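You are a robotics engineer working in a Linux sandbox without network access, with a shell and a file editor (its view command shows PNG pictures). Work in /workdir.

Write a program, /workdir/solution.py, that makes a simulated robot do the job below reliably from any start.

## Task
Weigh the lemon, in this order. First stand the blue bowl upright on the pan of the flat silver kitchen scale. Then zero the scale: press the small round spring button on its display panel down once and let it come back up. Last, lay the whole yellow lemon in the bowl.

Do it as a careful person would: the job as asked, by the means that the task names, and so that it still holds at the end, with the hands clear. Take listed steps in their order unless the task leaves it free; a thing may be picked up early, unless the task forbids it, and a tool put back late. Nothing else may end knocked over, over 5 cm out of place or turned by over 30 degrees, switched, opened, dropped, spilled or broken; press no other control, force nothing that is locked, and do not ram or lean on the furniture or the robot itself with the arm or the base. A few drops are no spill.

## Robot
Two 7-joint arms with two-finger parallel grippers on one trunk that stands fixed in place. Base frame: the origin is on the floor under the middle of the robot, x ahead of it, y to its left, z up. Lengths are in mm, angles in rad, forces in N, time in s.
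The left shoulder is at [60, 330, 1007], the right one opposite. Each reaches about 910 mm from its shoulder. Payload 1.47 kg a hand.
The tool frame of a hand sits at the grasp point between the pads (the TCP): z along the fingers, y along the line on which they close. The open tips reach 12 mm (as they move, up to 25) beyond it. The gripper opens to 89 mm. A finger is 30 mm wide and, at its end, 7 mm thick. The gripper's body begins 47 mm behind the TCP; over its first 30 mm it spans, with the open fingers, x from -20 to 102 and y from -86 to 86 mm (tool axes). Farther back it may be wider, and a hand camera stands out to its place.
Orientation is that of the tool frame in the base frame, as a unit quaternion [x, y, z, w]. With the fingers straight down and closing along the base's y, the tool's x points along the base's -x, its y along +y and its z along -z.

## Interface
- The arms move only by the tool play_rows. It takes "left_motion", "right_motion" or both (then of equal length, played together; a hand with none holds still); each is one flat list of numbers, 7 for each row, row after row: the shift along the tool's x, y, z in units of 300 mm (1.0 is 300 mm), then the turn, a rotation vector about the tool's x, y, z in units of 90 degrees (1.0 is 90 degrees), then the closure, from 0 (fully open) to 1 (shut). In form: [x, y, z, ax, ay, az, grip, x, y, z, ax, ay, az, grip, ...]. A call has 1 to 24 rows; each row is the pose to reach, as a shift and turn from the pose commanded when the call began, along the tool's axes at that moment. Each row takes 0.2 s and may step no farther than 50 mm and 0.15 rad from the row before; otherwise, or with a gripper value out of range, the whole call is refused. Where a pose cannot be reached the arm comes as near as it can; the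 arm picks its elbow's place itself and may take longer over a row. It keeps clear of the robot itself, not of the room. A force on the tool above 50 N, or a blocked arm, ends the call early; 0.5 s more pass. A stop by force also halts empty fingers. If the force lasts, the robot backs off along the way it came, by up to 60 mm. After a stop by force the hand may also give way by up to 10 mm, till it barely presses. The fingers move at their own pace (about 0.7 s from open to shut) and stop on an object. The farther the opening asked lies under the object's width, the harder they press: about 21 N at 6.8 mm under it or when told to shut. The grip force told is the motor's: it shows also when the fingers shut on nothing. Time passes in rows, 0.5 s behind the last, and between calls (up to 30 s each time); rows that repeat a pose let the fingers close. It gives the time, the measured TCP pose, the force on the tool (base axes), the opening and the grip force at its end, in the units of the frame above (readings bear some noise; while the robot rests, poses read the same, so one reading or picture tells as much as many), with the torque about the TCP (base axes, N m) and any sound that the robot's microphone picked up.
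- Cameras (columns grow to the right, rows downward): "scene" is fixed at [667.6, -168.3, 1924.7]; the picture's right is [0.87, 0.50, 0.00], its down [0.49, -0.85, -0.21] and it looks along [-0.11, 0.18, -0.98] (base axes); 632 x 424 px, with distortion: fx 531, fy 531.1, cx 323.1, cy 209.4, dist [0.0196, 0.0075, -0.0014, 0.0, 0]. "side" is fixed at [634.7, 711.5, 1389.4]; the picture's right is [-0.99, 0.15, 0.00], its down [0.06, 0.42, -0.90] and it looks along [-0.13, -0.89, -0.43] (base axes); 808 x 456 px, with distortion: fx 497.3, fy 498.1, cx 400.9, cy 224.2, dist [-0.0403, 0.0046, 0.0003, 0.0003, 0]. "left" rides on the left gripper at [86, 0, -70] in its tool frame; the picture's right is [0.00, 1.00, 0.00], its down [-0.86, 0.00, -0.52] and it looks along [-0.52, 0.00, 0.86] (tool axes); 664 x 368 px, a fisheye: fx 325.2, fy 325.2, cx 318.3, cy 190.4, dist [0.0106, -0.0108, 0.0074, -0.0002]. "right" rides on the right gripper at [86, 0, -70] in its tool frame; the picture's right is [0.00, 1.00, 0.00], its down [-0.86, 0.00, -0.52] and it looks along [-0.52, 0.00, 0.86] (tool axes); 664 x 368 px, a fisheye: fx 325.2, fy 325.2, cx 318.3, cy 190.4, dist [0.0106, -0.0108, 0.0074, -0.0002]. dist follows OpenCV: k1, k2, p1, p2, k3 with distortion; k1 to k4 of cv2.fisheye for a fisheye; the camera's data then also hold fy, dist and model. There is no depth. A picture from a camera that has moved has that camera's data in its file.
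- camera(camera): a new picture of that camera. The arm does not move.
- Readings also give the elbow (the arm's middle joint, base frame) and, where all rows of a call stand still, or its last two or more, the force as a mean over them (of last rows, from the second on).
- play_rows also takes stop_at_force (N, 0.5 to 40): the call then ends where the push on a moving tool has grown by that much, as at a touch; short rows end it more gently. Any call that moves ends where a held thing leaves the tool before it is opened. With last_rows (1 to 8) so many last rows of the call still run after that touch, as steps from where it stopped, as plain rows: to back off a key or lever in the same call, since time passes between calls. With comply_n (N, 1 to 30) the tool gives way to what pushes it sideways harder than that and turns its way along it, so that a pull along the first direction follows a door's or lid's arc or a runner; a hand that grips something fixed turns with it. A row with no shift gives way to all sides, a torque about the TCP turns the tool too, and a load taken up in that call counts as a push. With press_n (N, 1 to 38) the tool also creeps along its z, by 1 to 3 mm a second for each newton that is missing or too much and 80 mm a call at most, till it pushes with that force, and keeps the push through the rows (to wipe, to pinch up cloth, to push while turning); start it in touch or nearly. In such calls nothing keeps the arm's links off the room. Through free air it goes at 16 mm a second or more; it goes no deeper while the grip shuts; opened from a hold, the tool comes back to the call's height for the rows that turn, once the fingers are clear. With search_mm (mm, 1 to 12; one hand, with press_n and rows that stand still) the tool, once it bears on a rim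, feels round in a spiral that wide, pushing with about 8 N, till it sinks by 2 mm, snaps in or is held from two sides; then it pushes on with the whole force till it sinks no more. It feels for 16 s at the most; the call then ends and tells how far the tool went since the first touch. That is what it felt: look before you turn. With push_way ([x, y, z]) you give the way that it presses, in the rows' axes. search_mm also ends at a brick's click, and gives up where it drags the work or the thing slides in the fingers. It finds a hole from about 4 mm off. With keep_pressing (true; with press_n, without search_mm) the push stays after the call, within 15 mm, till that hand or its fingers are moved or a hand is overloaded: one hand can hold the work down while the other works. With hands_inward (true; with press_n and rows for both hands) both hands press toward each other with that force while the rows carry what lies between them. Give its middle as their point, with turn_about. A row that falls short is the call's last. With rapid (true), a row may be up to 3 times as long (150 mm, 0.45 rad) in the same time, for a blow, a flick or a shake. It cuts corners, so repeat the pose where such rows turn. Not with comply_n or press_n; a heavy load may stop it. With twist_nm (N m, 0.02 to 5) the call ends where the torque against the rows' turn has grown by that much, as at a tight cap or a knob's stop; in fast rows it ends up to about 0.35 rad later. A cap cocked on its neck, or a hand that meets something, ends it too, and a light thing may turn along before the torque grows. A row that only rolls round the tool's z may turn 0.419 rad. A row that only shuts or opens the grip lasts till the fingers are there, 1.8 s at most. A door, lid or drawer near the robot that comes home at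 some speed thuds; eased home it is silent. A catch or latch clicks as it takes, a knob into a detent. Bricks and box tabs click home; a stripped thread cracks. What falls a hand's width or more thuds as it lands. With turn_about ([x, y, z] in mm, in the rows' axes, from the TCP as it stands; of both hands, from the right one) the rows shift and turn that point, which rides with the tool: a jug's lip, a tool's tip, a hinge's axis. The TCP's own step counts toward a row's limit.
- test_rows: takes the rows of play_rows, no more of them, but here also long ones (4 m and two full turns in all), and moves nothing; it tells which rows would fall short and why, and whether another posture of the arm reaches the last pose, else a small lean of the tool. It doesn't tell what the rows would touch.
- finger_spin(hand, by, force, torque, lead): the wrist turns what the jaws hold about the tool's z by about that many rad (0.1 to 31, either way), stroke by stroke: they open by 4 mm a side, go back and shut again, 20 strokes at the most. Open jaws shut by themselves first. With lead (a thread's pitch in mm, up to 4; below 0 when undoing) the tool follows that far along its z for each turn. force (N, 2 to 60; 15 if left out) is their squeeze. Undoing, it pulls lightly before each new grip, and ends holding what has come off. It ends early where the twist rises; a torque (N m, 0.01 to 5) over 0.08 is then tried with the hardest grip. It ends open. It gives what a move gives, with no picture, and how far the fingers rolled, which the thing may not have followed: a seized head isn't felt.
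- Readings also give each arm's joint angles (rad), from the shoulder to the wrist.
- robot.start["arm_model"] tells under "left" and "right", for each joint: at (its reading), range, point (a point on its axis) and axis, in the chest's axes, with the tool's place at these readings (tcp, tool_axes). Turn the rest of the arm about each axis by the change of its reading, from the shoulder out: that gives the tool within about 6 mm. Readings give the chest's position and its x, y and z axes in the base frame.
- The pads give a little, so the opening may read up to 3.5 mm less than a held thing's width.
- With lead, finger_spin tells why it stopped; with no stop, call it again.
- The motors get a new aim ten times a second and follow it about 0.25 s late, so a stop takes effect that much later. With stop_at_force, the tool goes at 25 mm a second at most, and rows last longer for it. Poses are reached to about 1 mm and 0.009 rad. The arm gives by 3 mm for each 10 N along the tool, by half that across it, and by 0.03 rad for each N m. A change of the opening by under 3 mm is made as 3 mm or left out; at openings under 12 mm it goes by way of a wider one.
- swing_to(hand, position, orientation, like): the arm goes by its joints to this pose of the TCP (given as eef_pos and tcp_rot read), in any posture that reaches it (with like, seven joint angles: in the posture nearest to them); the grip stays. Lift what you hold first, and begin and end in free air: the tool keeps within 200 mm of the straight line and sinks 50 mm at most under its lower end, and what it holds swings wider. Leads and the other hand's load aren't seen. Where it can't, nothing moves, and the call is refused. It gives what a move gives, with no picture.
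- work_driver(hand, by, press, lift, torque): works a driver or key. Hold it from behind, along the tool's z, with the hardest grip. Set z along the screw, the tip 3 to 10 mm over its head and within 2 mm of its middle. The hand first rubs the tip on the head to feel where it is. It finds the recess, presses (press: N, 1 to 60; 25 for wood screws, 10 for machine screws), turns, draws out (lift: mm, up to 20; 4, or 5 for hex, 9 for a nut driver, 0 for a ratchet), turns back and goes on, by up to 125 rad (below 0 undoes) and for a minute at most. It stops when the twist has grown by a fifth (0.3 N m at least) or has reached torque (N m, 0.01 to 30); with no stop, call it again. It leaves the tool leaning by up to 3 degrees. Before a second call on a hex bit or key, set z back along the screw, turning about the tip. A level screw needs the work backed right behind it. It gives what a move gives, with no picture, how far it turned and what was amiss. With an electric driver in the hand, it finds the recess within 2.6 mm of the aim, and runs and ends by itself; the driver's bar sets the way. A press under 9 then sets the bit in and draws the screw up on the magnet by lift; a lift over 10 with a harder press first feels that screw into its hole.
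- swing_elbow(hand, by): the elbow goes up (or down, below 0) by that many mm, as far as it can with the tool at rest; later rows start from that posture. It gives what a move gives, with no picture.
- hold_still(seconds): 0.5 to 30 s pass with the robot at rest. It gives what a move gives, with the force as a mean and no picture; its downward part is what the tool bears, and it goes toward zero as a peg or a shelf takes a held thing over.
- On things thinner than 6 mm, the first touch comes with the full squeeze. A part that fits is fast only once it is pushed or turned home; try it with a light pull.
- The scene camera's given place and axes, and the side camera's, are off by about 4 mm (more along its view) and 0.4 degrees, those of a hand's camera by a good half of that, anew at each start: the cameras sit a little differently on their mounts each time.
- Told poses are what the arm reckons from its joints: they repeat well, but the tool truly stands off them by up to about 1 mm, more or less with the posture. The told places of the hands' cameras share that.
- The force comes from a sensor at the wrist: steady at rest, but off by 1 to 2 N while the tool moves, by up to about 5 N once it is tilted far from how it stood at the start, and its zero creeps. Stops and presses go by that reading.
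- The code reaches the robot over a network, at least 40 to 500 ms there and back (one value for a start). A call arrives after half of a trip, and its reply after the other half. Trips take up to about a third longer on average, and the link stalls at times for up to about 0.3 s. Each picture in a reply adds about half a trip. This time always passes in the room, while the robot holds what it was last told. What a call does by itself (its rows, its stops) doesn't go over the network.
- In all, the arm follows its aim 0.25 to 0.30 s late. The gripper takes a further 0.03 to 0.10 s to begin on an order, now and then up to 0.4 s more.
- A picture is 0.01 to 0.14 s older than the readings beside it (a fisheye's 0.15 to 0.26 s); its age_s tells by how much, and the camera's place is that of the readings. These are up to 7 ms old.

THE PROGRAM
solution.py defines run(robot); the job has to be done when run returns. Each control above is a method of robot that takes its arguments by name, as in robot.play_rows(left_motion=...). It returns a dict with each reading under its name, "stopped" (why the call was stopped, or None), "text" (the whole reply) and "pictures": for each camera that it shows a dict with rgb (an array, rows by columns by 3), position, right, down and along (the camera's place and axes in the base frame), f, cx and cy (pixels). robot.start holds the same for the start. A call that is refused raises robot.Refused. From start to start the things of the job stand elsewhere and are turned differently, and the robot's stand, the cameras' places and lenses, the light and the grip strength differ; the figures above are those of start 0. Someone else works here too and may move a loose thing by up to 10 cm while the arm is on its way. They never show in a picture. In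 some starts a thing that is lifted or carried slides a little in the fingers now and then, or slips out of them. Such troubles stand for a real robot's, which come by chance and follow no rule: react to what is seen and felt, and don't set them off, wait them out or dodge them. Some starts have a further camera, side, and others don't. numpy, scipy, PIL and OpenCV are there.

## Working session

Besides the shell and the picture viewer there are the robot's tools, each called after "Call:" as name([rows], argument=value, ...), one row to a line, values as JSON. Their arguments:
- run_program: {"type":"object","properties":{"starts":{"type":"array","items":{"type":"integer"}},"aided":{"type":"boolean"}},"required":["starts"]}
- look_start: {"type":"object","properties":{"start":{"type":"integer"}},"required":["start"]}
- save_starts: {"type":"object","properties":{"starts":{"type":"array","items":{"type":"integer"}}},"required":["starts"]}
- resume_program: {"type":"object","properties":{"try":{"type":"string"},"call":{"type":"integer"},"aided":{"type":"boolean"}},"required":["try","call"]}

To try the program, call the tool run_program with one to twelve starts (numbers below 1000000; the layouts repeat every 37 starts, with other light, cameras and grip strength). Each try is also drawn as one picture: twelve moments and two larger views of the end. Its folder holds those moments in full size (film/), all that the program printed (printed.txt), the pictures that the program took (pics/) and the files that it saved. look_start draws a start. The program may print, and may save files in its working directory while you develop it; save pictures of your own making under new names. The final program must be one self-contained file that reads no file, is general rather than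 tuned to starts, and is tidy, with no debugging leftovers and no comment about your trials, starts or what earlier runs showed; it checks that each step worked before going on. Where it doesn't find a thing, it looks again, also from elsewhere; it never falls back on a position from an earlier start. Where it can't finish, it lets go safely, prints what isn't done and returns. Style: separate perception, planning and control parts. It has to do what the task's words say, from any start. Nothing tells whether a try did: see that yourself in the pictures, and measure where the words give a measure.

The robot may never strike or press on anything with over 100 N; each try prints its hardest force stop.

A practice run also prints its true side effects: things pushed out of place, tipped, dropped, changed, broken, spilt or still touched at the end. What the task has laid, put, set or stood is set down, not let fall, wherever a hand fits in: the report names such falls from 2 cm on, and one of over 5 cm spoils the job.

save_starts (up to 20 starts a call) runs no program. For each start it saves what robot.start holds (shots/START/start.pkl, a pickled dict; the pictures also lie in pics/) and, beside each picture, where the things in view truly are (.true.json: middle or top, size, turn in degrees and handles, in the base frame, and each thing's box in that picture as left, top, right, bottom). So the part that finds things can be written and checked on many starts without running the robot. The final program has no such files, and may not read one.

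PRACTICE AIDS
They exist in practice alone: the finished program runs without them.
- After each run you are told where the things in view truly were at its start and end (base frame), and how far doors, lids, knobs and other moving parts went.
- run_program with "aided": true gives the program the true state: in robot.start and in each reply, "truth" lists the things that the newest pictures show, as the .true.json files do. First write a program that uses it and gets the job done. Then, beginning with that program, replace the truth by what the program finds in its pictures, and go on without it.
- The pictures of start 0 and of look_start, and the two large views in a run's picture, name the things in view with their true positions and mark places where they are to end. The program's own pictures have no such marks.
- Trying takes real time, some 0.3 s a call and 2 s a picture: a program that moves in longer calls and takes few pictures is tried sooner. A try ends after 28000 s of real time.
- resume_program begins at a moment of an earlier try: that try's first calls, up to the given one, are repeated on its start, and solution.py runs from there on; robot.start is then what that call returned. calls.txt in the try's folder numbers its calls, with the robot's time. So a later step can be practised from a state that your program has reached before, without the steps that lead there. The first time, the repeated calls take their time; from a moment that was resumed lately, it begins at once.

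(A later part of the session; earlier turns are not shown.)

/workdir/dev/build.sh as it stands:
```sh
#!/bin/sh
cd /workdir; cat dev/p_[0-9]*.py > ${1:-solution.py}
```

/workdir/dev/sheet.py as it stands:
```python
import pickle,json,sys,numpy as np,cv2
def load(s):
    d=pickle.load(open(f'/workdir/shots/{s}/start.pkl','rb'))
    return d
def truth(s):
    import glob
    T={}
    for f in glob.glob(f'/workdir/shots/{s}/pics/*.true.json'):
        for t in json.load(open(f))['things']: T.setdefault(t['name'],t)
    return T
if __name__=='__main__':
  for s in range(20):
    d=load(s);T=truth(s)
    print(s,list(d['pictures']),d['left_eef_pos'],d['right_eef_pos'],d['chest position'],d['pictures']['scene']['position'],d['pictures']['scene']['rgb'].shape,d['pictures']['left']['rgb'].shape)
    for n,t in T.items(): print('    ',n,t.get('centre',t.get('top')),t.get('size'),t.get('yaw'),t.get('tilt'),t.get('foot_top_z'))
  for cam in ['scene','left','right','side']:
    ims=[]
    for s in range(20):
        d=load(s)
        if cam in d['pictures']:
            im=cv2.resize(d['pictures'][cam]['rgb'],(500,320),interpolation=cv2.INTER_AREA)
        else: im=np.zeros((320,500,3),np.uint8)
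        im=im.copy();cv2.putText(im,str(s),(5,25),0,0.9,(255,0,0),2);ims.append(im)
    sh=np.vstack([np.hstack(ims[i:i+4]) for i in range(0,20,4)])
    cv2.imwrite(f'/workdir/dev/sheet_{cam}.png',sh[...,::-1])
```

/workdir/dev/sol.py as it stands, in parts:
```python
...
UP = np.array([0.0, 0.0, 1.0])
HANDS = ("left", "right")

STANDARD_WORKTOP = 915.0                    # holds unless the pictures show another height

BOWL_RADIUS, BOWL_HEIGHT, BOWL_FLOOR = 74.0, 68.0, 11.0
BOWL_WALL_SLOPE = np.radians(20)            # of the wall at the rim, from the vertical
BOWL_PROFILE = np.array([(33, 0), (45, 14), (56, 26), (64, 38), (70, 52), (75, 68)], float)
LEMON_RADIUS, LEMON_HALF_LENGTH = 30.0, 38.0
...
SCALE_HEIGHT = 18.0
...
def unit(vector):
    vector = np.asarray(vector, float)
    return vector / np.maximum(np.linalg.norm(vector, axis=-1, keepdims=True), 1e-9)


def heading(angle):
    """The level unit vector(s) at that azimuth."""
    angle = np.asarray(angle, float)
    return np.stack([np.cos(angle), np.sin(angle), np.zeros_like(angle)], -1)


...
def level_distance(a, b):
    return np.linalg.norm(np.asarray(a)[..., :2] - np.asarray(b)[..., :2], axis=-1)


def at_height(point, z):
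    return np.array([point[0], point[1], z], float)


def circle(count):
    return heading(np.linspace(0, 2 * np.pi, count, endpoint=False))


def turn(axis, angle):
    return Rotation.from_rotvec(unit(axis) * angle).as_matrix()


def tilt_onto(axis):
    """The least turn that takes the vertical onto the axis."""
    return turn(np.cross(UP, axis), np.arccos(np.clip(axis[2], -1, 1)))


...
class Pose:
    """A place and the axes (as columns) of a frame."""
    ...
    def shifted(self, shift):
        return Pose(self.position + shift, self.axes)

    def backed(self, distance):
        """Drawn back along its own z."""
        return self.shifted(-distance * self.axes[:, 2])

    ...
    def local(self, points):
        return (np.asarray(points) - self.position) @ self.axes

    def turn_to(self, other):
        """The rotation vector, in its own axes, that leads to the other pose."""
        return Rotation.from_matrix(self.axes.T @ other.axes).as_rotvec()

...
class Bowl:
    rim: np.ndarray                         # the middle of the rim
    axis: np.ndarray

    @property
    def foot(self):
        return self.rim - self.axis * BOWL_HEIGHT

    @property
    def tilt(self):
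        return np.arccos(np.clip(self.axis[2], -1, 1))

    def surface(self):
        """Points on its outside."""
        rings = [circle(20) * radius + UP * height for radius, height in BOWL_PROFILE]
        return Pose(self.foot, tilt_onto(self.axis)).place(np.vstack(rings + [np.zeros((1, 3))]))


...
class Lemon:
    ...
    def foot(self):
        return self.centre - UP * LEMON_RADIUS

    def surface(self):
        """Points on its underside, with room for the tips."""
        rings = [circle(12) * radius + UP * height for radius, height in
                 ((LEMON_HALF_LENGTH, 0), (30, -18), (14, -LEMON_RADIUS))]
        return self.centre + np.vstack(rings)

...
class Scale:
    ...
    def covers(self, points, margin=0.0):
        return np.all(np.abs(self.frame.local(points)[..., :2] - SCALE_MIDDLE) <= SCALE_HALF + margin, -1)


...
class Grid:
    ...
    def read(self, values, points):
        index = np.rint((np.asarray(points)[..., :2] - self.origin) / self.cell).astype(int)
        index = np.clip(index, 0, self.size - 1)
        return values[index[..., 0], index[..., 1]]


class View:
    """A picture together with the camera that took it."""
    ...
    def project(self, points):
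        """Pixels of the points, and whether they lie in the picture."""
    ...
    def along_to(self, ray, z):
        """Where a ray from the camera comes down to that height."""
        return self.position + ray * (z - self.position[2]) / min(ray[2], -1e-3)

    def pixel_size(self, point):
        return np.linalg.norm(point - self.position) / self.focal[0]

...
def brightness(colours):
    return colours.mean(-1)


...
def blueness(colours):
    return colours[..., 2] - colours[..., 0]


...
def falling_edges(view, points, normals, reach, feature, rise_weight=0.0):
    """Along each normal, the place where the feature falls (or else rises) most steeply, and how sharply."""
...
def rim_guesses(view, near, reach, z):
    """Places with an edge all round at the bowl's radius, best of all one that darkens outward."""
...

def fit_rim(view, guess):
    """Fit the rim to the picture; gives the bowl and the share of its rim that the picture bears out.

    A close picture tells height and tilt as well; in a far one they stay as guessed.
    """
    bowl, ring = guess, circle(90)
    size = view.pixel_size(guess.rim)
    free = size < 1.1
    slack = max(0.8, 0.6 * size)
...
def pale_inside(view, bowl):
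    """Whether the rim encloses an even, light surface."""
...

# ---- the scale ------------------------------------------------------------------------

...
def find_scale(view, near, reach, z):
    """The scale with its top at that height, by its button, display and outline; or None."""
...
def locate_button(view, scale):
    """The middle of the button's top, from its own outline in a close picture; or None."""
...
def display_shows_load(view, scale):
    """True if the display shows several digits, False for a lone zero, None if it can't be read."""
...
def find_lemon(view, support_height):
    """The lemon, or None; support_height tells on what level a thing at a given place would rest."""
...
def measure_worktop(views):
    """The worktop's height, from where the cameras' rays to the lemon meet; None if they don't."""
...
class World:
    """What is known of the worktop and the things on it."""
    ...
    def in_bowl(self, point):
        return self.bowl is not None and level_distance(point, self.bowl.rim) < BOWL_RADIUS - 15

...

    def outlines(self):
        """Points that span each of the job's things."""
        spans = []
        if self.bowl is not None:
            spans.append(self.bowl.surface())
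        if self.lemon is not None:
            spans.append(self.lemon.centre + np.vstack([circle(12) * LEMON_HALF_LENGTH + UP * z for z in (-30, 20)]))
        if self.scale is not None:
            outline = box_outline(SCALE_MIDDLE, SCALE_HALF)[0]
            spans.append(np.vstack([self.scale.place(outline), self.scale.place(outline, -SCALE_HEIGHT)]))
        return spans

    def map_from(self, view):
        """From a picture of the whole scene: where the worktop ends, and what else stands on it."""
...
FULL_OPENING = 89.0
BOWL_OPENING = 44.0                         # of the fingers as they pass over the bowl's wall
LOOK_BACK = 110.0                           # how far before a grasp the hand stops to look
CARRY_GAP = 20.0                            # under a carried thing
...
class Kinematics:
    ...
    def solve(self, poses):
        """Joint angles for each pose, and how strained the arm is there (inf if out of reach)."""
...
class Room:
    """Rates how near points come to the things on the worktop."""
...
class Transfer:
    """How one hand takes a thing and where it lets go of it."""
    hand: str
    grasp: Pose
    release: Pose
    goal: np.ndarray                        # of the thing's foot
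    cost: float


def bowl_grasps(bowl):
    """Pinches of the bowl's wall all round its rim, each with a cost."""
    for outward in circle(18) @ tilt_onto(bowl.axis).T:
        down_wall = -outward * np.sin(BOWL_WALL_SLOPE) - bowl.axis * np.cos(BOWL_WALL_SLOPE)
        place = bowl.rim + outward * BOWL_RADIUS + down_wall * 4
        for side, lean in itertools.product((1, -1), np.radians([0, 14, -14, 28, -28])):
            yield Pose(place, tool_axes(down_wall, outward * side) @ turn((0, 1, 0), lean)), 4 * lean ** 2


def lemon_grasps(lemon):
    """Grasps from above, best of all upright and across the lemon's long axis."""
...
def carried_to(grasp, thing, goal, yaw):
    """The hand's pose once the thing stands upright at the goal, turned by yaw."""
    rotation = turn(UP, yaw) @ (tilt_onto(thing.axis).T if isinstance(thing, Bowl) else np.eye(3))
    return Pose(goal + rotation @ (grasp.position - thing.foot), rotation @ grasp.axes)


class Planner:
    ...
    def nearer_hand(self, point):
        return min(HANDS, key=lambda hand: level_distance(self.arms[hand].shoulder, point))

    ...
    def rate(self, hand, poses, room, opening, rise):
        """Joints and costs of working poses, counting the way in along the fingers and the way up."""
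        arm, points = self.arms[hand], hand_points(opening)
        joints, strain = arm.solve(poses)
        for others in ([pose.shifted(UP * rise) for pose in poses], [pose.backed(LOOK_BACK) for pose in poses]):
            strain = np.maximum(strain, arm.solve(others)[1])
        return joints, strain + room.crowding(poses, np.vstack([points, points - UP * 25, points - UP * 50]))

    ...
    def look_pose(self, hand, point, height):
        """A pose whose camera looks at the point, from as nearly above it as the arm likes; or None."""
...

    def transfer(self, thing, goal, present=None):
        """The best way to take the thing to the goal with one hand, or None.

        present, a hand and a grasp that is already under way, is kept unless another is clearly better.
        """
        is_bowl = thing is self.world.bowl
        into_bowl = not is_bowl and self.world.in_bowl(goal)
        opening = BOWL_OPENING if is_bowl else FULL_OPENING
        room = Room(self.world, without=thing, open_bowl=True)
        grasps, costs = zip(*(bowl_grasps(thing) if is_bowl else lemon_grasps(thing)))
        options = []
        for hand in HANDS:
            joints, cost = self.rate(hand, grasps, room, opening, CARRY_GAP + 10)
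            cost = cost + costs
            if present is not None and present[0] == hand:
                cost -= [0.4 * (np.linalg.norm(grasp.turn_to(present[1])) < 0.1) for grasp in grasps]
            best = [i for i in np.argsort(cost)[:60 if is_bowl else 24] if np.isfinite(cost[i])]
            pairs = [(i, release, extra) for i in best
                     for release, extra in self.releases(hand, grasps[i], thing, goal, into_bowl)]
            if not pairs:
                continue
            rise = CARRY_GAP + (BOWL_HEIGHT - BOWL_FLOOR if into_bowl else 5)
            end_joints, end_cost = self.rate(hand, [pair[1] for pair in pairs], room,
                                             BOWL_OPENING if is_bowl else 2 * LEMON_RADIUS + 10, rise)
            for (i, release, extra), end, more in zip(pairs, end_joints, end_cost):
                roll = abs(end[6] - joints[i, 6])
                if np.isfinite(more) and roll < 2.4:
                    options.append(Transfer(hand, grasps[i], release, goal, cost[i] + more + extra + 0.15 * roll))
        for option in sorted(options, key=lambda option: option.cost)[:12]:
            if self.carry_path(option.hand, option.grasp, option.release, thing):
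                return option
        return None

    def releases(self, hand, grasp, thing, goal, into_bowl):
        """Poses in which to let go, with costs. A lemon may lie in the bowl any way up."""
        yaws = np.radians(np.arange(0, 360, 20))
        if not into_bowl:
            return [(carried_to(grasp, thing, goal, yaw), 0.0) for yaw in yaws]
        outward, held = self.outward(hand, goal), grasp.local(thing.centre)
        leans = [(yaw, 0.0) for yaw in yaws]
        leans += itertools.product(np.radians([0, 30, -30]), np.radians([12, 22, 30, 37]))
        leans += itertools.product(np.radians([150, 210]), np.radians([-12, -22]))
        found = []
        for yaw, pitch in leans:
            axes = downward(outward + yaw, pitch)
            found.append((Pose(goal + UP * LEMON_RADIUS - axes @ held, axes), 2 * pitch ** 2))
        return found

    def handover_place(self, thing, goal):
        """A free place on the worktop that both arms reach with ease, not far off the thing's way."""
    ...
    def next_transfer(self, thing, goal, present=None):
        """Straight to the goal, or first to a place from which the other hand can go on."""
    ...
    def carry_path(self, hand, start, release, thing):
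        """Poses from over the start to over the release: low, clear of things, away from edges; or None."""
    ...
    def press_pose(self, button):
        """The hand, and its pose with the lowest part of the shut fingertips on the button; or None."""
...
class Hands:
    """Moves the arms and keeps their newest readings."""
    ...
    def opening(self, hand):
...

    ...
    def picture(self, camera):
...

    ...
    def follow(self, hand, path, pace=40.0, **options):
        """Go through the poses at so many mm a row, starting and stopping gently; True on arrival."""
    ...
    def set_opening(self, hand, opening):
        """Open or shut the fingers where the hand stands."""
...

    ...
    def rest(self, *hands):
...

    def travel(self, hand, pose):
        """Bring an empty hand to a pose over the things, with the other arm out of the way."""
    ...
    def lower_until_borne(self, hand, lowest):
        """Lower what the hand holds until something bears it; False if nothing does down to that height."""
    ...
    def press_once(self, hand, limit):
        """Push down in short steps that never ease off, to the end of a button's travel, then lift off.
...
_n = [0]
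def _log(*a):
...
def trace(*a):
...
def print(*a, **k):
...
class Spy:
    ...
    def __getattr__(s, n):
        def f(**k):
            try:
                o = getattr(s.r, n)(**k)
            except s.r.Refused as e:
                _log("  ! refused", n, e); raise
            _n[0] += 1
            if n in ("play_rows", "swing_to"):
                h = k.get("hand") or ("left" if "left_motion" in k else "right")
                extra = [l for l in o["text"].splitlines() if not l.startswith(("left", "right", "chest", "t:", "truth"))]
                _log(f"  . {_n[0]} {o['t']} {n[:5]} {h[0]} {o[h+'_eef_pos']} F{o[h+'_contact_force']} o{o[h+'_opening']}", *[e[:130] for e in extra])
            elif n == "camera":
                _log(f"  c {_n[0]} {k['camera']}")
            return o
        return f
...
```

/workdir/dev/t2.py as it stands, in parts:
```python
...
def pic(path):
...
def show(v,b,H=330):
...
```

```bash
cd /workdir && cat > dev/t7.py <<'E'
from t2 import *
ims=[]
for s in [5,7,9,1,15,8]:
    v=View(load(s)['pictures']['scene']); p=np.array(truth(s)['cereal bowl']['centre'])
    fits=[fit_rim(v,Bowl(g,UP)) for z in (983,) for g in rim_guesses(v,np.array([600,50,915.]),650,z)]
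    for b,su in fits:
        if su>0.45 and pale_inside(v,b) and (s in(1,15,8) or level_distance(b.rim,p)>25): print(s,b.rim,su); ims.append(show(v,b))
for s,n,tr in [(3,'337_scene',(671,96,1001)),(2,'406_scene',(798,155,1001))]:
    v=pic(f'runs/004_start{s}/pics/{n}')
    fits=[fit_rim(v,Bowl(g,UP)) for z in (1001,) for g in rim_guesses(v,np.array([600,50,915.]),650,z)]
    print([(b.rim,round(su,2)) for b,su in fits])
    b=min(fits,key=lambda f:level_distance(f[0].rim,np.array(tr)))[0]; ims.append(show(v,b))
while len(ims)%4: ims.append(ims[0]*0)
cv2.imwrite('dev/z.png',np.vstack([np.hstack(ims[i:i+4]) for i in range(0,len(ims),4)])[...,::-1])
E
python3 dev/t7.py
```

```text
5 [ 50.5  47.6 983. ] 0.5111111111111111
7 [ -1.3  78.3 983. ] 0.5222222222222223
9 [  69.5 -277.1  983. ] 0.5777777777777777
1 [ 612.8 -352.8  983. ] 0.6222222222222222
15 [ 594.5 -159.1  983. ] 0.6888888888888889
8 [ 607.3 -308.7  983. ] 0.7
[(array([ 671.6,   81.1, 1001. ]), np.float64(0.8)), (array([ 327.4,   51.5, 1001. ]), np.float64(0.51)), (array([ -60.2, -102.9, 1001. ]), np.float64(0.22)), (array([ 204.7,  302.2, 1001. ]), np.float64(0.43))]
[(array([ 797.1,  161. , 1001. ]), np.float64(0.72)), (array([ 402.7,   12.3, 1001. ]), np.float64(0.6)), (array([ 402.2,  211.8, 1001. ]), np.float64(0.32)), (array([  -1.6,  -86.9, 1001. ]), np.float64(0.23))]
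```

View /workdir/dev/z.png

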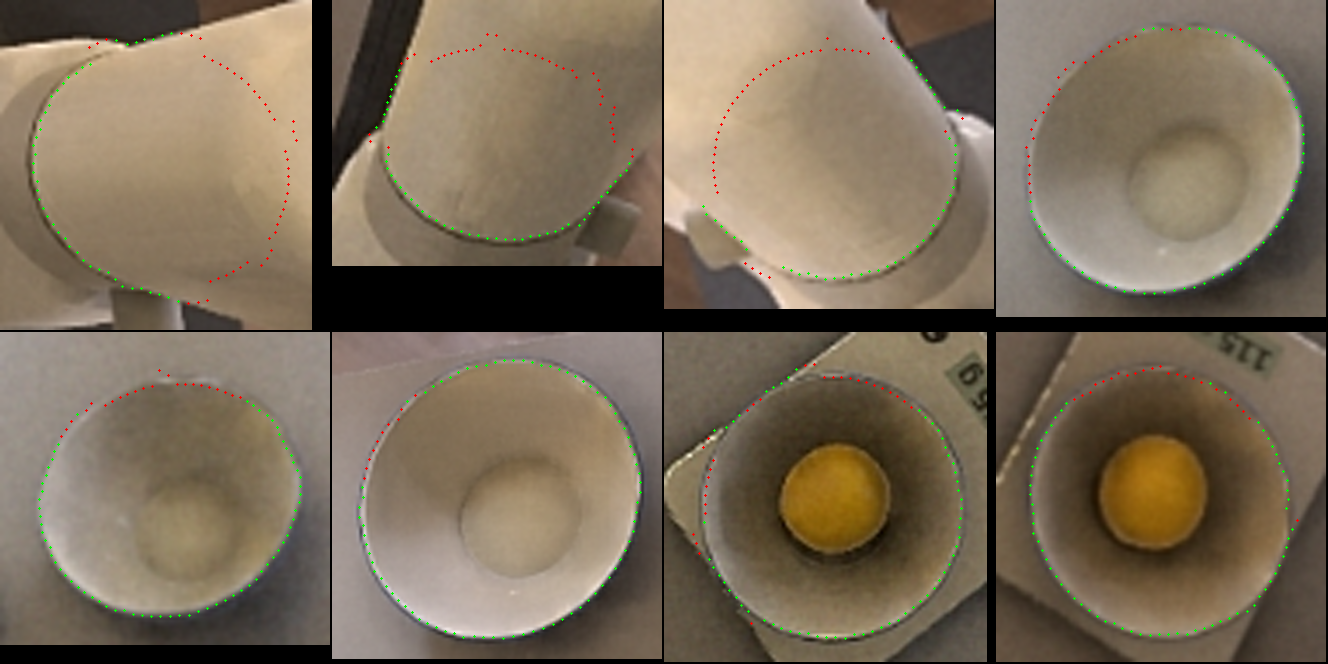

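```bash
cd /workdir && cp -r dev /tmp/dev_backup1 && python3 - <<'E'
import re
def sub(path, old, new):
    s=open(path).read(); assert s.count(old)==1,(path,old,s.count(old)); open(path,'w').write(s.replace(old,new))
H='dev/p_0head.py'; P='dev/p_1perc.py'; L='dev/p_2plan.py'
sub(H,'''    def surface(self):
        """Points on its outside."""
        rings = [circle(20) * radius + UP * height for radius, height in BOWL_PROFILE]
        return Pose(self.foot, tilt_onto(self.axis)).place(np.vstack(rings + [np.zeros((1, 3))]))
''','''    @property
    def frame(self):
        return Pose(self.rim, tilt_onto(self.axis))

    def surface(self):
        """Points on its outside."""
        rings = [circle(20) * radius + UP * height for radius, height in BOWL_PROFILE]
        return self.frame.place(np.vstack(rings + [np.zeros((1, 3))]) - UP * BOWL_HEIGHT)
''')
sub(H,'''        return self.centre - UP * LEMON_RADIUS

''','''        return self.centre - UP * LEMON_RADIUS

    @property
    def frame(self):
        return Pose(self.centre, np.eye(3))

''')
sub(H,'''    def turn_to(self, other):''','''    def moved_with(self, before, after):
        """Where it comes to if it rides with a frame that goes from one pose to another."""
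        return Pose(after.place(before.local(self.position)), after.axes @ before.axes.T @ self.axes)

    def turn_to(self, other):''')
s=open(P).read()
a=s.index('def fit_rim('); b=s.index('# ---- the scale')
s=s[:a]+'''def fit_rim(view, guess, upright=False):
    """Fit the rim to the picture; gives the bowl and the share of its rim in view that is borne out.

    A close picture tells height and tilt as well; in a far one they stay as guessed.
    """
    bowl, ring = guess, circle(90)
    size = view.pixel_size(guess.rim)
    close = size < 1.1
    freedoms = 2 if not close else 3 if upright else 5
    slack = max(0.8, 0.6 * size)
    for reach in (12, 9, 5, 3) if close else (9, 5):
        outward = ring @ bowl.frame.axes.T
        points = bowl.rim + outward * BOWL_RADIUS
        edges, sharp = falling_edges(view, points, outward, max(reach, 2 * size), creaminess, rise_weight=0.4)
        rays = unit(edges[sharp > 0.05] - view.position)
        if len(rays) < 20:
            return bowl, 0.0

        def moved(change, base=bowl):
            change = np.r_[change, np.zeros(5 - len(change))]
            return Bowl(base.rim + change[:3], unit(base.axis + np.r_[change[3:], 0] / BOWL_RADIUS))

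        def misses(change):
            trial = moved(change)
            depth = (trial.rim - view.position) @ trial.axis / (rays @ trial.axis)
            return np.linalg.norm(view.position + rays * depth[:, None] - trial.rim, axis=1) - BOWL_RADIUS

        def residuals(change):
            return np.r_[misses(change), 0.03 * change[2:]]

        change = least_squares(residuals, np.zeros(freedoms), loss="cauchy", f_scale=slack).x
        in_view = max(view.project(points)[1].sum(), 0.7 * len(ring))
        support = np.sum(np.abs(misses(change)) < 2 * slack) / in_view
        bowl = moved(change)
    return bowl, support


def blue_share(view, bowl):
    """How much of the bowl's outer wall looks blue, of what faces the camera; None if little does."""
    points = bowl.frame.place(circle(48) * 69 - UP * 16)
    normals = (circle(48) * 0.92 - UP * 0.38) @ bowl.frame.axes.T
    colours, seen = view.colours(points[:, None])
    facing = seen[:, 0] & (np.sum(normals * unit(view.position - points), -1) > 0.12)
    return np.mean(blueness(colours[facing, 0]) > 0.2) if facing.sum() >= 5 else None


def pale_inside(view, bowl):
    """Whether a light, creamy wall lies inside the rim."""
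    colours, seen = view.colours(bowl.frame.place(np.stack([circle(24) * radius for radius in (52, 60, 67)])), 1.5)
    inside, usual = colours[seen], np.log(np.median(view.rgb) + 8)
    return len(inside) > 30 and np.median(brightness(inside)) > usual - 0.35 and np.median(blueness(inside)) < 0.1


def find_bowl(view, near, reach, rim_heights):
    """The bowl, open side up with its rim near one of these heights; or None."""
    fits = [fit_rim(view, Bowl(guess, UP)) for z in rim_heights for guess in rim_guesses(view, near, reach, z)
            if level_distance(guess, (0, 0)) > TRUNK_ROOM]
    for bowl, support in sorted(fits, key=lambda fit: -fit[1]):
        blue = blue_share(view, bowl)
        if support > 0.5 and pale_inside(view, bowl) and (blue is None or blue > 0.2):
            return bowl
    return None


'''+s[b:]
open(P,'w').write(s)
sub(H,'''STANDARD_WORKTOP = 915.0                    # holds unless the pictures show another height
''','''STANDARD_WORKTOP = 915.0                    # holds unless the pictures show another height
TRUNK_ROOM = 350.0                          # nearer to the origin than this there is only the robot
''')
sub(P,'''    def outlines(self):''','''    def standing(self, bowl, view):
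        """A resting bowl at the height of what it stands on, which is surer than the height that a picture gives."""
        ray = unit((fit_rim(view, Bowl(bowl.rim, UP), upright=True)[0]).rim - view.position)
        on_scale, on_top = (view.along_to(ray, z + BOWL_HEIGHT) for z in (self.scale.pan[2], self.worktop))
        if bowl.tilt < 0.26 and self.scale.covers(on_scale, -10):
            return Bowl(on_scale, UP)
        if bowl.tilt < 0.26 and not self.scale.covers(on_top, 52):
            return Bowl(on_top, UP)
        return bowl

    def bowl_offset(self):
        """How far the bowl is from the middle of the pan; inf if it doesn't stand upright on the scale."""
        if self.bowl.tilt > 0.1 or abs(self.bowl.foot[2] - self.scale.pan[2]) > 8:
            return np.inf
        return level_distance(self.bowl.foot, self.scale.pan)

    def outlines(self):''')

s=open(L).read()
a=s.index('    def transfer(self'); b=s.index('    def releases(self')
s=s[:a]+'''    def transfer(self, thing, goal, present=None):
        """The best way to take the thing to the goal with one hand, or None.

        present, a transfer that is already under way, keeps its grasp unless another is clearly better.
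        """
        is_bowl = thing is self.world.bowl
        room = Room(self.world, without=thing, open_bowl=True)
        grasps, costs = zip(*(bowl_grasps(thing) if is_bowl else lemon_grasps(thing)))
        options = []
        for hand in HANDS:
            cost = self.rate(hand, grasps, room, BOWL_OPENING if is_bowl else FULL_OPENING, CARRY_GAP + 10)[1] + costs
            if present is not None and present.hand == hand:
                cost -= [0.4 * (np.linalg.norm(grasp.turn_to(present.grasp)) < 0.1) for grasp in grasps]
            best = [i for i in np.argsort(cost)[:60 if is_bowl else 24] if np.isfinite(cost[i])]
            if best:
                options += self.deliveries(hand, [grasps[i] for i in best], cost[best], thing, goal, room)
        return self.first_with_path(options, thing)

    def delivery(self, hand, pose, thing, goal):
        """The best way to the goal for a thing that the hand holds in this pose, or None."""
        room = Room(self.world, without=thing, open_bowl=True)
        return self.first_with_path(self.deliveries(hand, [pose], [0.0], thing, goal, room), thing)

    def deliveries(self, hand, grasps, costs, thing, goal, room):
        """All transfers that begin with one of these grasps and end in reach."""
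        is_bowl = thing is self.world.bowl
        into_bowl = not is_bowl and self.world.in_bowl(goal)
        joints = self.arms[hand].solve(grasps)[0]
        ways = [(i, release, extra) for i, grasp in enumerate(grasps)
                for release, extra in self.releases(hand, grasp, thing, goal, into_bowl)]
        end_joints, end_costs = self.rate(hand, [way[1] for way in ways], room,
                                          BOWL_OPENING if is_bowl else 2 * LEMON_RADIUS + 10,
                                          CARRY_GAP + (BOWL_HEIGHT - BOWL_FLOOR if into_bowl else 5))
        found = []
        for (i, release, extra), end, end_cost in zip(ways, end_joints, end_costs):
            roll = abs(end[6] - joints[i, 6])
            if np.isfinite(end_cost) and roll < 2.4:
                found.append(Transfer(hand, grasps[i], release, goal, costs[i] + end_cost + extra + 0.15 * roll))
        return found

    def first_with_path(self, transfers, thing):
        for transfer in sorted(transfers, key=lambda transfer: transfer.cost)[:12]:
            transfer.path = self.carry_path(transfer.hand, transfer.grasp, transfer.release, thing)
            if transfer.path is not None:
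                return transfer
        return None

'''+s[b:]
open(L,'w').write(s)
sub(L,'''    cost: float

''','''    cost: float
    path: list = None                       # from over the grasp to over the release

''')
sub(L,'''    for outward in circle(18) @ tilt_onto(bowl.axis).T:''','''    for outward in circle(18) @ bowl.frame.axes.T:''')
sub(L,'''down_wall * 4
''','''down_wall * PINCH_DEPTH
''')
sub(L,'''LOOK_BACK = 110.0 ''','''PINCH_DEPTH = 9.0                           # of the TCP under the bowl's rim
LOOK_BACK = 110.0 ''')
sub(L,'''    rotation = turn(UP, yaw) @ (tilt_onto(thing.axis).T if isinstance(thing, Bowl) else np.eye(3))
''','''    rotation = turn(UP, yaw) @ thing.frame.axes.T
''')
E
cat > dev/p_4job.py <<'E'

# ======================================================================================
# The job
# ======================================================================================

class Unfinished(Exception):
    """The job cannot go on."""


class Job:
    LOOK_HEIGHT = {"bowl": 230.0, "lemon": 210.0, "scale": 300.0}
    OPEN_TO = {"bowl": BOWL_OPENING, "lemon": FULL_OPENING}
    HELD_OPENING = {"bowl": (2.0, 28.0), "lemon": (42.0, 82.0)}
    CENTRED, ON_PAN = 17.0, 30.0            # offsets of the bowl that will do before and after zeroing
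    ROUNDS = 20

    def __init__(self, robot):
        measured = measure_worktop([View(picture) for picture in robot.start["pictures"].values()])
        differs = measured is not None and abs(measured - STANDARD_WORKTOP) > 25
        self.world = World(measured if differs else STANDARD_WORKTOP)
        self.planner = Planner(robot.start, self.world)
        self.hands = Hands(robot, self.planner)
        self.holding = None                 # the hand and the name of what it holds
        self.missed = {}                    # by name: where a close look failed to find a thing
        self.zeroed = False
        self.presses = 0

    # ---- looking ----------------------------------------------------------------------

    def place_of(self, name):
        return getattr(self.world, name).frame.position

    def detect(self, name, view, near, reach):
        """Look for a thing in a picture and note it in the world if it is there."""
        world = self.world
        if name == "scale":
            found = find_scale(view, near, reach, world.worktop + SCALE_HEIGHT)
        elif name == "bowl":
            found = find_bowl(view, near, reach, world.worktop + BOWL_HEIGHT + np.array([0, SCALE_HEIGHT]))
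            found = found and world.standing(found, view)
        else:
            found = find_lemon(view, world.support_height)
        trace("detect", name, found and found.frame.position, found and name == "bowl" and np.degrees(found.tilt))
        if found is not None:
            setattr(world, name, found)
        return found is not None

    def confirm(self, name, view):
        """Find a thing anew in a close picture of where it is thought to be."""
        place = self.place_of(name)
        if view is not None and self.detect(name, view, place, 150):
            return True
        self.missed[name] = place
        return False

    def look_down(self, hand, point, height):
        """A picture of the point from the hand's camera above it; None if the hand can't get there."""
        pose = self.planner.look_pose(hand, point, height)
        if pose is None or not self.hands.travel(hand, pose):
            return None
        if self.hands.opening(hand) < FULL_OPENING - 5:
            self.hands.set_opening(hand, FULL_OPENING)
        return self.hands.picture(hand)

    def look_at_scale(self, hand):
        return self.look_down(hand, self.world.scale.place((-40, -10)), self.LOOK_HEIGHT["scale"])

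    def search(self, name, last_seen):
        """Look for a thing with the hands' cameras: where it was last, then all over the worktop."""
        places = [heading(way) * reach for reach in (620, 820) for way in np.radians([0, 25, -25, 50, -50])]
        for place in ([] if last_seen is None else [last_seen]) + places:
            place = at_height(place, self.world.worktop)
            view = self.look_down(self.planner.nearer_hand(place), place, 360)
            if view is not None and self.detect(name, view, place, 300):
                return
        raise Unfinished(f"the {name} is nowhere to be seen")

    def survey(self):
        """Find all three things anew, with the arms out of the way."""
        world = self.world
        self.hands.rest(*HANDS)
        view = self.hands.picture("scene")
        last_seen = {name: getattr(world, name) and self.place_of(name) for name in ("scale", "bowl", "lemon")}
        world.scale = world.bowl = world.lemon = None
        for name, last in last_seen.items():
            found = self.detect(name, view, np.array([650.0, 0.0, world.worktop]), 700)
            missed = self.missed.pop(name, None)
            if not found or (missed is not None and level_distance(missed, self.place_of(name)) < 20):
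                self.search(name, last)
        world.map_from(view)

    def check_scale(self):
        """See the scale and what is thought to be on it from close by, or else look at everything."""
        world = self.world
        view = self.look_at_scale(self.planner.nearer_hand(world.scale.pan))
        names = ["scale", "bowl"] + ["lemon"] * int(world.in_bowl(world.lemon.centre))
        if not all(self.confirm(name, view) for name in names):
            self.survey()

    # ---- taking a thing somewhere -----------------------------------------------------

    def goal_of(self, name):
        world = self.world
        return world.scale.pan if name == "bowl" else world.bowl.foot + UP * BOWL_FLOOR

    def plan(self, name, present=None):
        plan = self.planner.next_transfer(getattr(self.world, name), self.goal_of(name), present)
        if plan is None:
            raise Unfinished(f"no arm can take the {name} to its place")
        return plan

    def close_in(self, name, plan):
        """From the pose before the grasp to the grasp, correcting it by two more looks; True on arrival."""
        world, hands, hand = self.world, self.hands, plan.hand
        for back in (LOOK_BACK / 2, 0.0):
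            before = getattr(world, name)
            if not self.detect(name, hands.picture(hand), before.foot, 150):
                return False
            seen = getattr(world, name)
            grasp = plan.grasp.moved_with(before.frame, seen.frame)
            if np.linalg.norm(grasp.position - plan.grasp.position) > 12:
                return False
            if name == "lemon":
                seen.long_way = before.long_way
            plan.grasp = grasp
            if not (hands.follow(hand, [grasp.backed(back)], 20.0) if back else
                    hands.follow(hand, [grasp], 5.0, stop_at_force=6.0)):
                return False
        return True

    def reach_for(self, name):
        """Bring the open fingers round the thing, looking on the way; gives the plan, or None."""
        world, hands = self.world, self.hands
        plan = self.plan(name)
        if name == "bowl" and world.scale.covers(plan.goal) and not self.confirm("scale", self.look_at_scale(plan.hand)):
            return None
        for _ in range(4):
            if not self.confirm(name, self.look_down(plan.hand, self.place_of(name), self.LOOK_HEIGHT[name])):
                return None
            plan = self.plan(name, plan)
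            if not hands.travel(plan.hand, plan.grasp.backed(LOOK_BACK)):
                return None
            hands.set_opening(plan.hand, self.OPEN_TO[name])
            if self.close_in(name, plan):
                return plan
            hands.follow(plan.hand, [plan.grasp.backed(LOOK_BACK)], 20.0)
        return None

    def holds(self, hand, name):
        low, high = self.HELD_OPENING[name]
        return low < self.hands.opening(hand) < high

    def move_held(self, path, pace, **options):
        """Follow the path with the held thing and see how it then sits; True if it has arrived with the hand."""
        world, hands, (hand, name) = self.world, self.hands, self.holding
        before = hands.pose(hand)
        arrived = hands.follow(hand, path, pace, **options)
        frame = getattr(world, name).frame.moved_with(before, hands.pose(hand))
        if name == "lemon":
            world.lemon = Lemon(frame.position, world.lemon.long_way)
        else:
            world.bowl = Bowl(frame.position, frame.axes[:, 2])
            seen, support = fit_rim(hands.picture(hand), world.bowl)
            trace("held", seen.rim, seen.rim - world.bowl.rim, np.degrees(seen.tilt), support)
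            if support > 0.55:
                world.bowl = seen
        return arrived and self.holds(hand, name)

    def carry_over(self, goal):
        """Take the held thing to over the goal."""
        hand, name = self.holding
        plan = self.planner.delivery(hand, self.hands.pose(hand), getattr(self.world, name), goal)
        trace("delivery", plan and plan.cost)
        return plan is not None and self.move_held(plan.path, 25.0)

    def come_down_to(self, goal):
        """Bring the held thing exactly over the goal, then down to just short of it."""
        hand, name = self.holding
        here, foot = self.hands.pose(hand), getattr(self.world, name).foot
        over = here.shifted(at_height(goal - foot, 0))
        return self.move_held([over, here.shifted(goal - foot + UP * CARRY_GAP)], 6.0, stop_at_force=6.0)

    def carry(self, goal):
        """Lift the held thing and take it to just over its goal; False if it doesn't get there."""
        world, (hand, name) = self.world, self.holding
        if not (self.move_held([self.hands.pose(hand).shifted(UP * (CARRY_GAP + 5))], 10.0) and self.carry_over(goal)):
            return False
        if name == "lemon" and world.in_bowl(goal) and self.detect("bowl", self.hands.picture(hand), goal, 150):
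            if world.bowl_offset() > self.ON_PAN:
                print("The bowl has been moved off the pan; putting the lemon aside.")
                aside = self.planner.handover_place(world.lemon, goal)
                if self.carry_over(aside):
                    self.come_down_to(aside)
                return False
            goal = self.goal_of(name)
        return self.come_down_to(goal)

    def set_down(self):
        """Lower what is held until it is borne, open the fingers and draw the hand back."""
        hands, (hand, name) = self.hands, self.holding
        if self.holds(hand, name):
            drop = getattr(self.world, name).foot[2] - self.world.worktop
            hands.lower_until_borne(hand, hands.pose(hand).position[2] - drop - 10)
        if self.holds(hand, name):
            hands.set_opening(hand, BOWL_OPENING if name == "bowl" else hands.opening(hand) + 12)
        self.holding = None
        hands.follow(hand, [hands.pose(hand).backed(80)], 15.0)

    def bring(self, name):
        """One go at taking the thing to its goal or toward it, then a look at what came of it."""
        world, hands = self.world, self.hands
        plan, arrived = self.reach_for(name), False
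        if plan is None:
            print(f"The {name} could not be reached where it had been seen; looking again.")
        else:
            trace("plan", plan.hand, plan.cost, plan.goal)
            hands.set_opening(plan.hand, 0)
            if self.holds(plan.hand, name):
                self.holding = (plan.hand, name)
                arrived = self.carry(plan.goal)
                if not self.holds(plan.hand, name):
                    print(f"The {name} slipped out of the fingers; looking for it.")
                self.set_down()
            else:
                print(f"The fingers missed the {name}; trying again.")
                hands.set_opening(plan.hand, self.OPEN_TO[name])
                hands.follow(plan.hand, [plan.grasp.backed(LOOK_BACK)], 15.0)
        if not (arrived and world.scale.covers(plan.goal)):
            self.survey()
        if world.scale.covers(world.bowl.foot):
            self.check_scale()

    # ---- zeroing ----------------------------------------------------------------------

    def aim_at_button(self):
        """Bring the shut fingertips just over the button; gives the hand and its pressing pose, or None."""
        world, hands = self.world, self.hands
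        for _ in range(3):
            expected = world.scale.button
            found = self.planner.press_pose(expected)
            if found is None:
                raise Unfinished("no arm reaches the scale's button")
            hand, pose = found
            if not hands.travel(hand, pose.backed(75)):
                return None
            view = hands.picture(hand)
            if not self.confirm("scale", view):
                return None
            button = locate_button(view, world.scale)
            trace("button", expected, world.scale.button, button)
            shift = (world.scale.button if button is None else button) - expected
            if np.linalg.norm(shift) < 14:
                pose = pose.shifted(shift)
                hands.set_opening(hand, 0)
                return (hand, pose) if hands.follow(hand, [pose.backed(25), pose.shifted(UP * 7)], 12.0) else None
        return None

    def zero_scale(self):
        """Press the button once and read the display."""
        world, hands = self.world, self.hands
        aimed = self.aim_at_button()
        if aimed is None:
            print("The button was not where it had been seen; looking again.")
            self.survey()
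            return
        hand, pose = aimed
        self.presses += 1
        clicked = hands.press_once(hand, 14.0 if self.presses == 1 else 38.0)
        hands.follow(hand, [pose.backed(75)], 20.0)
        view = self.look_at_scale(hand)
        loaded = display_shows_load(view, world.scale) if self.confirm("scale", view) else None
        trace("pressed", clicked, loaded)
        self.zeroed = bool(clicked) if loaded is None else not loaded
        if not self.zeroed and self.presses >= 3:
            raise Unfinished("the scale's button does not zero it")
        if not self.confirm("bowl", view):
            self.survey()

    # ---- the whole --------------------------------------------------------------------

    def steps(self):
        """The steps in their order: what each is called, whether it is seen to be done, and what does it."""
        world = self.world
        known = all(thing is not None for thing in (world.scale, world.bowl, world.lemon))
        return [("standing the bowl on the scale",
                 known and world.bowl_offset() < (self.ON_PAN if self.zeroed else self.CENTRED),
                 lambda: self.bring("bowl")),
                ("zeroing the scale", self.zeroed, self.zero_scale),
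                ("laying the lemon in the bowl", known and self.holding is None and world.in_bowl(world.lemon.centre),
                 lambda: self.bring("lemon"))]

    def do(self):
        self.survey()
        for _ in range(self.ROUNDS):
            to_do = [action for _, done, action in self.steps() if not done]
            if not to_do:
                return
            to_do[0]()
        raise Unfinished("too many tries went wrong")


def run(robot):
    job = Job(robot)
    try:
        job.do()
        print("Done: the bowl stands on the zeroed scale with the lemon in it.")
    except (Unfinished, robot.Refused) as trouble:
        print(f"Not done: {', '.join(name for name, done, _ in job.steps() if not done)} ({trouble}).")
        if job.holding is not None:
            job.set_down()
    job.hands.rest(*HANDS)
E
python3 - <<'E'
p='/workdir/dev/p_9dbg.py'; s=open(p).read()
s=s.replace('''                _log(f"  c {_n[0]} {k['camera']}")
''','''                tr = o.get("truth") or []
                tr = tr.get("things", tr) if isinstance(tr, dict) else tr
                _log(f"  c {_n[0]} {k['camera']}", *[f"{t['name'].split()[-1]}{t.get('centre', t.get('top'))}t{t.get('tilt')}" for t in tr if t['name'].split()[-1] in ('bowl', 'lemon', 'pan')])
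''')
open(p,'w').write(s)
E
sh dev/build.sh dev/sol.py; sh dev/build.sh; cat dev/t1.py | head -40; cat dev/t4.py
```

```text
import sys,time; sys.path.insert(0,'dev')
from sheet import *; import sol; from sol import *
np.set_printoptions(precision=1,suppress=True)
for s in range(20):
    d=load(s);T=truth(s)
    for c in sys.argv[1].split(','):
        v=View(d['pictures'][c]); t=time.time(); near=np.array([600,0,915.])
        b=find_bowl(v,near,600,[983,1001]); t1=time.time(); sc=find_scale(v,near,600,933); t2=time.time(); l=find_lemon(v,lambda p:915)
        tb=np.array(T['cereal bowl']['centre'])+[0,0,34]; tp=T['kitchen scale pan']; tl=T['lemon']
        print(s,c,'bowl',b and (b.rim-tb,round(float(fit_rim(v,b)[1]),2),blue_share(v,b)),'scale',sc and ((sc.pan-tp['top'])[:2],round(float(np.degrees(wrap(sc.yaw-np.radians(tp['yaw']+90)))),1),round(float(fit_scale(v,sc)[1]),2),round(float(display_heading(v,sc.button)[1]),3)),'lemon',l and ((l.centre-tl['centre'])[:2],round((np.degrees(l.long_way)-tl['yaw']-66+90)%180-90)),'%.1f %.1f'%(t1-t,t2-t1))
import sys,time; sys.path.insert(0,'dev')
from sheet import *; import sol; from sol import *
np.set_printoptions(precision=0,suppress=True)
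def desc(pl,t):
    if t is None: return 'NONE'
    a=pl.arms[t.hand]; j,s=a.solve([t.grasp,t.release]); f=lambda p:'t%d/r%d'%(np.degrees(np.arccos(-p.axes[2,2])),np.degrees(np.arcsin(p.axes[2,1])))
    return f'{t.hand[0]} c={t.cost:.1f} {f(t.grasp)}>{f(t.release)} q7 {j[0,6]:.1f}>{j[1,6]:.1f}'
ims=[]
for s in eval(sys.argv[1]):
    d=load(s); v=View(d['pictures']['scene']); w=World(915.); near=np.array([600,0,915.]); t0=time.time()
    w.bowl=find_bowl(v,near,600,[983,1001]); w.scale=find_scale(v,near,600,933); w.lemon=find_lemon(v,w.support_height); w.lemon.long_way=np.radians(truth(s)['lemon']['yaw']+66); w.map_from(v)
    im=np.clip(np.exp(v.from_above(w.grid,915)[0]),0,255).astype(np.uint8); im[w.off_top,0]=200; im[w.clutter>0,2]=255; im[w.clutter>100,1]=255
    px=lambda p:tuple(np.rint((p[:2]-w.grid.origin)/4).astype(int)[::-1].tolist())
    pl=Planner(d,w); out=f'{s} wt={measure_worktop([View(p) for p in d["pictures"].values()]) or 0:.0f} '
    for name in ('bowl','lemon'):
        goal=w.scale.pan if name=='bowl' else w.bowl.foot+UP*11
        for k in range(3):
            th=getattr(w,name); t=pl.next_transfer(th,goal); out+=f'| {name[0].upper()} '+desc(pl,t)
            if t is None: break
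            path=pl.carry_path(t.hand,t.grasp,t.release,th); c=t.grasp.local(th.foot); tr=[p.place(c) for p in path]
            out+=' h%d '%(max(p[2] for p in tr)-915)
            if name=='lemon': out+='dev%d '%np.degrees(abs(np.arcsin(np.sin(azimuth(t.grasp.axes[:,1])-th.long_way-np.pi/2))))
            for p in tr: cv2.circle(im,px(p),1,(0,255,0) if p[2]<960 else (255,0,0),-1)
            cv2.line(im,px(t.grasp.position),px(t.grasp.place(CAMERA_PLACE)),(255,255,255),1)
            if name=='bowl': w.bowl=Bowl(t.goal+UP*68,UP)
            else: w.lemon=Lemon(t.goal+UP*30,th.long_way+t.grasp.turn_to(t.release)[2]*-1)
            if level_distance(t.goal,goal)<1: break
        if name=='bowl':
            h,p=pl.press_pose(w.scale.button); out+=f'| P {h[0]} t{np.degrees(np.arccos(-p.axes[2,2])):.0f} '
    print(out,'%.1fs'%(time.time()-t0)); ims.append(cv2.resize(im[150:360,50:400][::-1,::-1],None,fx=1.4,fy=1.4))
while len(ims)%4: ims.append(ims[0]*0)
cv2.imwrite('dev/z.png',np.vstack([np.hstack(ims[i:i+4]) for i in range(0,len(ims),4)])[...,::-1])
```

```bash
cd /workdir && python3 - <<'E'
def sub(path, old, new):
    s=open(path).read(); assert s.count(old)==1,(path,old,s.count(old)); open(path,'w').write(s.replace(old,new))
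sub('dev/p_4job.py','''        if name == "lemon" and world.in_bowl(goal) and''','''        if name == "bowl" and world.bowl.tilt > 0.1:
            self.carry_over(goal)
        if name == "lemon" and world.in_bowl(goal) and''')
E
sh dev/build.sh dev/sol.py; sh dev/build.sh; cd /workdir; python3 dev/t1.py scene | cut -c1-200; python3 dev/t4.py "range(20)"
```

```text
0 scene bowl (array([-6.2,  1.5,  0. ]), 1.0, None) scale (array([-7.6,  1.7]), -0.2, 1.0, 0.06) lemon (array([-7.5, -0.3]), -7) 0.2 0.3
1 scene bowl (array([-4. ,  7.2,  0. ]), 0.6, None) scale (array([-3.9,  2.2]), -0.2, 1.0, 0.061) lemon (array([-6. ,  4.4]), 0) 0.2 0.2
2 scene bowl (array([0.4, 6.1, 0. ]), 0.91, None) scale (array([-0.1,  5.7]), -0.1, 1.0, 0.048) lemon (array([-0.1,  6.8]), 17) 0.2 0.2
3 scene bowl (array([ -1.4, -12.9,   0. ]), 0.83, None) scale (array([  0.4, -14.3]), -0.1, 1.0, 0.05) lemon (array([  1.8, -13.4]), -1) 0.2 0.2
4 scene bowl (array([-6.6,  1.2,  0. ]), 0.97, None) scale (array([-7.3, -0.5]), 0.0, 1.0, 0.056) lemon (array([-4.5, -0.7]), 27) 0.2 0.2
5 scene bowl (array([ 5.7, -1. , 18. ]), 0.78, None) scale (array([ 6.7, -2.8]), 0.0, 1.0, 0.045) lemon (array([ 8.3, -2.9]), 7) 0.1 0.2
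6 scene bowl (array([ 0.7, -0.8,  0. ]), 0.96, None) scale (array([-0.5,  0.9]), -0.4, 1.0, 0.052) lemon (array([0.6, 0.7]), 44) 0.2 0.3
7 scene bowl (array([ 2.6, -6.4,  0. ]), 0.81, None) scale (array([ 0.9, -7.1]), 0.2, 1.0, 0.054) lemon (array([ 6.7, -7.6]), 0) 0.2 0.2
8 scene bowl (array([-0.3,  6.2,  0. ]), 0.6, None) scale (array([-1.3,  6.8]), -0.1, 1.0, 0.065) lemon (array([-0.5,  6.4]), 52) 0.1 0.2
9 scene bowl (array([-4. ,  4.3,  0. ]), 1.0, None) scale (array([-3.1,  3.4]), -0.4, 1.0, 0.045) lemon (array([-4.3,  5.3]), 5) 0.2 0.2
10 scene bowl (array([  4.7, -10.7,   0. ]), 1.0, None) scale (array([  5.7, -12.9]), -0.0, 1.0, 0.054) lemon (array([  6.9, -10.3]), 18) 0.2 0.2
11 scene bowl (array([ 1.6, -6.5,  0. ]), 0.89, None) scale (array([ 0.3, -5.3]), -0.3, 1.0, 0.048) lemon (array([-1.7, -5.9]), 8) 0.2 0.3
12 scene bowl (array([ 1.8, -2.7,  0. ]), 0.73, None) scale (array([ 1.2, -4.1]), -0.0, 1.0, 0.06) lemon (array([ 0.1, -2.8]), 4) 0.2 0.2
13 scene bowl (array([-0.7, -9.3,  0. ]), 1.0, None) scale (array([ -1.3, -12.8]), 0.3, 1.0, 0.056) lemon (array([ 0.3, -8.5]), -19) 0.1 0.2
14 scene bowl (array([-1.4, -4.8,  0. ]), 0.83, None) scale (array([-1.4, -1.8]), -0.3, 1.0, 0.048) lemon (array([-1.5, -0.7]), -5) 0.1 0.2
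15 scene bowl (array([-3.8,  1. ,  0. ]), 0.69, None) scale (array([-2., -3.]), -0.4, 1.0, 0.045) lemon (array([-1.3,  2.7]), 47) 0.2 0.2
16 scene bowl (array([-0.1, -2.1,  0. ]), 0.9, None) scale (array([ 1.1, -2.1]), -0.0, 1.0, 0.06) lemon (array([ 0.5, -2.7]), 4) 0.2 0.2
17 scene bowl (array([-4.8,  5.1,  0. ]), 0.97, None) scale (array([-5.4,  5.1]), -0.0, 1.0, 0.063) lemon (array([-4.8,  6.1]), 4) 0.2 0.2
18 scene bowl (array([0.6, 0.6, 0. ]), 0.83, None) scale (array([-2.1,  0.5]), 0.2, 1.0, 0.063) lemon (array([1.4, 0.8]), 44) 0.2 0.2
19 scene bowl (array([3.1, 3.8, 0. ]), 0.9, None) scale (array([6.7, 1.7]), -0.5, 1.0, 0.062) lemon (array([7. , 3.9]), -7) 0.2 0.2
0 wt=915 | B r c=0.2 t19/r-20>t20/r-19 q7 1.6>1.6 h38 | P l t0 | L r c=2.6 t0/r0>t12/r0 q7 -0.3>-0.6 h108 dev0  2.0s
1 wt=915 | B r c=0.1 t19/r20>t19/r20 q7 -1.0>-1.1 h38 | P l t0 | L l c=2.8 t34/r0>t12/r0 q7 0.7>-0.0 h111 dev15  2.1s
2 wt=909 | B r c=0.1 t19/r20>t20/r20 q7 -0.6>-0.4 h25 | B l c=0.1 t19/r20>t20/r19 q7 0.8>0.9 h38 | P l t8 | L l c=5.5 t43/r0>t29/r0 q7 0.5>0.0 h109 dev14  3.2s
3 wt=912 | B r c=0.1 t19/r20>t20/r20 q7 -0.8>-0.7 h38 | P l t0 | L l c=1.8 t12/r0>t12/r0 q7 -0.4>0.0 h106 dev0  2.2s
4 wt=906 | B r c=0.0 t19/r20>t20/r20 q7 -0.3>-0.3 h38 | P l t0 | L l c=2.0 t12/r0>t21/r0 q7 -0.3>0.0 h108 dev0  2.1s
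5 wt=905 | B l c=0.2 t19/r20>t20/r19 q7 1.1>0.9 h38 | P l t0 | L l c=3.9 t43/r0>t12/r0 q7 -0.6>-0.0 h113 dev0  2.1s
6 wt=912 | B r c=0.4 t24/r20>t24/r19 q7 -1.2>-0.9 h38 | P l t0 | L l c=1.8 t12/r0>t12/r0 q7 -0.0>-0.6 h106 dev0  2.1s
7 wt=909 | B r c=0.1 t19/r-20>t20/r-19 q7 1.1>1.1 h38 | P l t0 | L l c=1.8 t12/r0>t12/r0 q7 0.1>0.0 h106 dev0  2.2s
8 wt=918 | B r c=0.1 t19/r20>t19/r20 q7 -0.4>-0.7 h38 | P l t0 | L l c=2.7 t14/r8>t21/r0 q7 -0.4>-0.7 h109 dev1  2.1s
9 wt=914 | B r c=0.2 t19/r20>t20/r19 q7 -1.1>-1.1 h38 | P l t0 | L l c=2.2 t23/r0>t12/r0 q7 0.9>0.6 h108 dev14  2.0s
10 wt=910 | B r c=1.9 t33/r20>t33/r20 q7 -1.1>-0.2 h25 | B l c=0.1 t19/r20>t20/r19 q7 0.8>0.8 h38 | P l t0 | L l c=4.0 t14/r8>t21/r0 q7 0.2>0.0 h109 dev1  2.8s
11 wt=908 | B r c=0.4 t24/r-19>t24/r-19 q7 1.1>1.2 h38 | P l t0 | L l c=2.4 t23/r0>t21/r0 q7 0.9>0.0 h106 dev0  2.0s
12 wt=913 | B r c=0.2 t19/r-20>t20/r-19 q7 1.1>1.4 h38 | P l t0 | L r c=5.0 t34/r0>t37/r0 q7 0.7>-0.0 h106 dev14  2.0s
13 wt=910 | B l c=0.1 t19/r20>t20/r20 q7 0.3>-0.3 h38 | P l t0 | L l c=1.8 t0/r0>t0/r0 q7 -1.2>-0.7 h106 dev0  1.9s
14 wt=914 | B r c=0.0 t19/r-20>t20/r-19 q7 0.5>0.6 h38 | P l t0 | L l c=1.7 t12/r0>t0/r0 q7 0.6>0.7 h108 dev0  2.1s
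15 wt=910 | B l c=0.1 t19/r-20>t20/r-19 q7 -0.5>-0.7 h38 | P l t0 | L l c=1.6 t0/r0>t0/r0 q7 -0.4>-0.3 h106 dev0  2.3s
16 wt=914 | B l c=0.0 t19/r-20>t19/r-20 q7 -0.5>-0.3 h38 | P l t0 | L r c=1.1 t34/r0>t34/r0 q7 -0.3>-1.3 h25 dev0 | L l c=2.2 t8/r-9>t12/r0 q7 -1.5>-0.0 h109 dev0  3.6s
17 wt=911 | B l c=0.1 t19/r-20>t19/r-20 q7 -0.1>0.5 h38 | P l t0 | L l c=1.6 t0/r0>t0/r0 q7 0.4>0.7 h106 dev0  1.9s
18 wt=912 | B r c=0.0 t19/r-20>t19/r-20 q7 0.5>0.5 h38 | P l t0 | L r c=2.0 t0/r0>t12/r0 q7 -1.3>-0.0 h108 dev0  2.0s
19 wt=908 | B l c=0.1 t19/r20>t20/r19 q7 0.9>0.7 h38 | P l t0 | L l c=2.0 t0/r0>t12/r0 q7 1.1>-0.6 h108 dev0  2.2s
```

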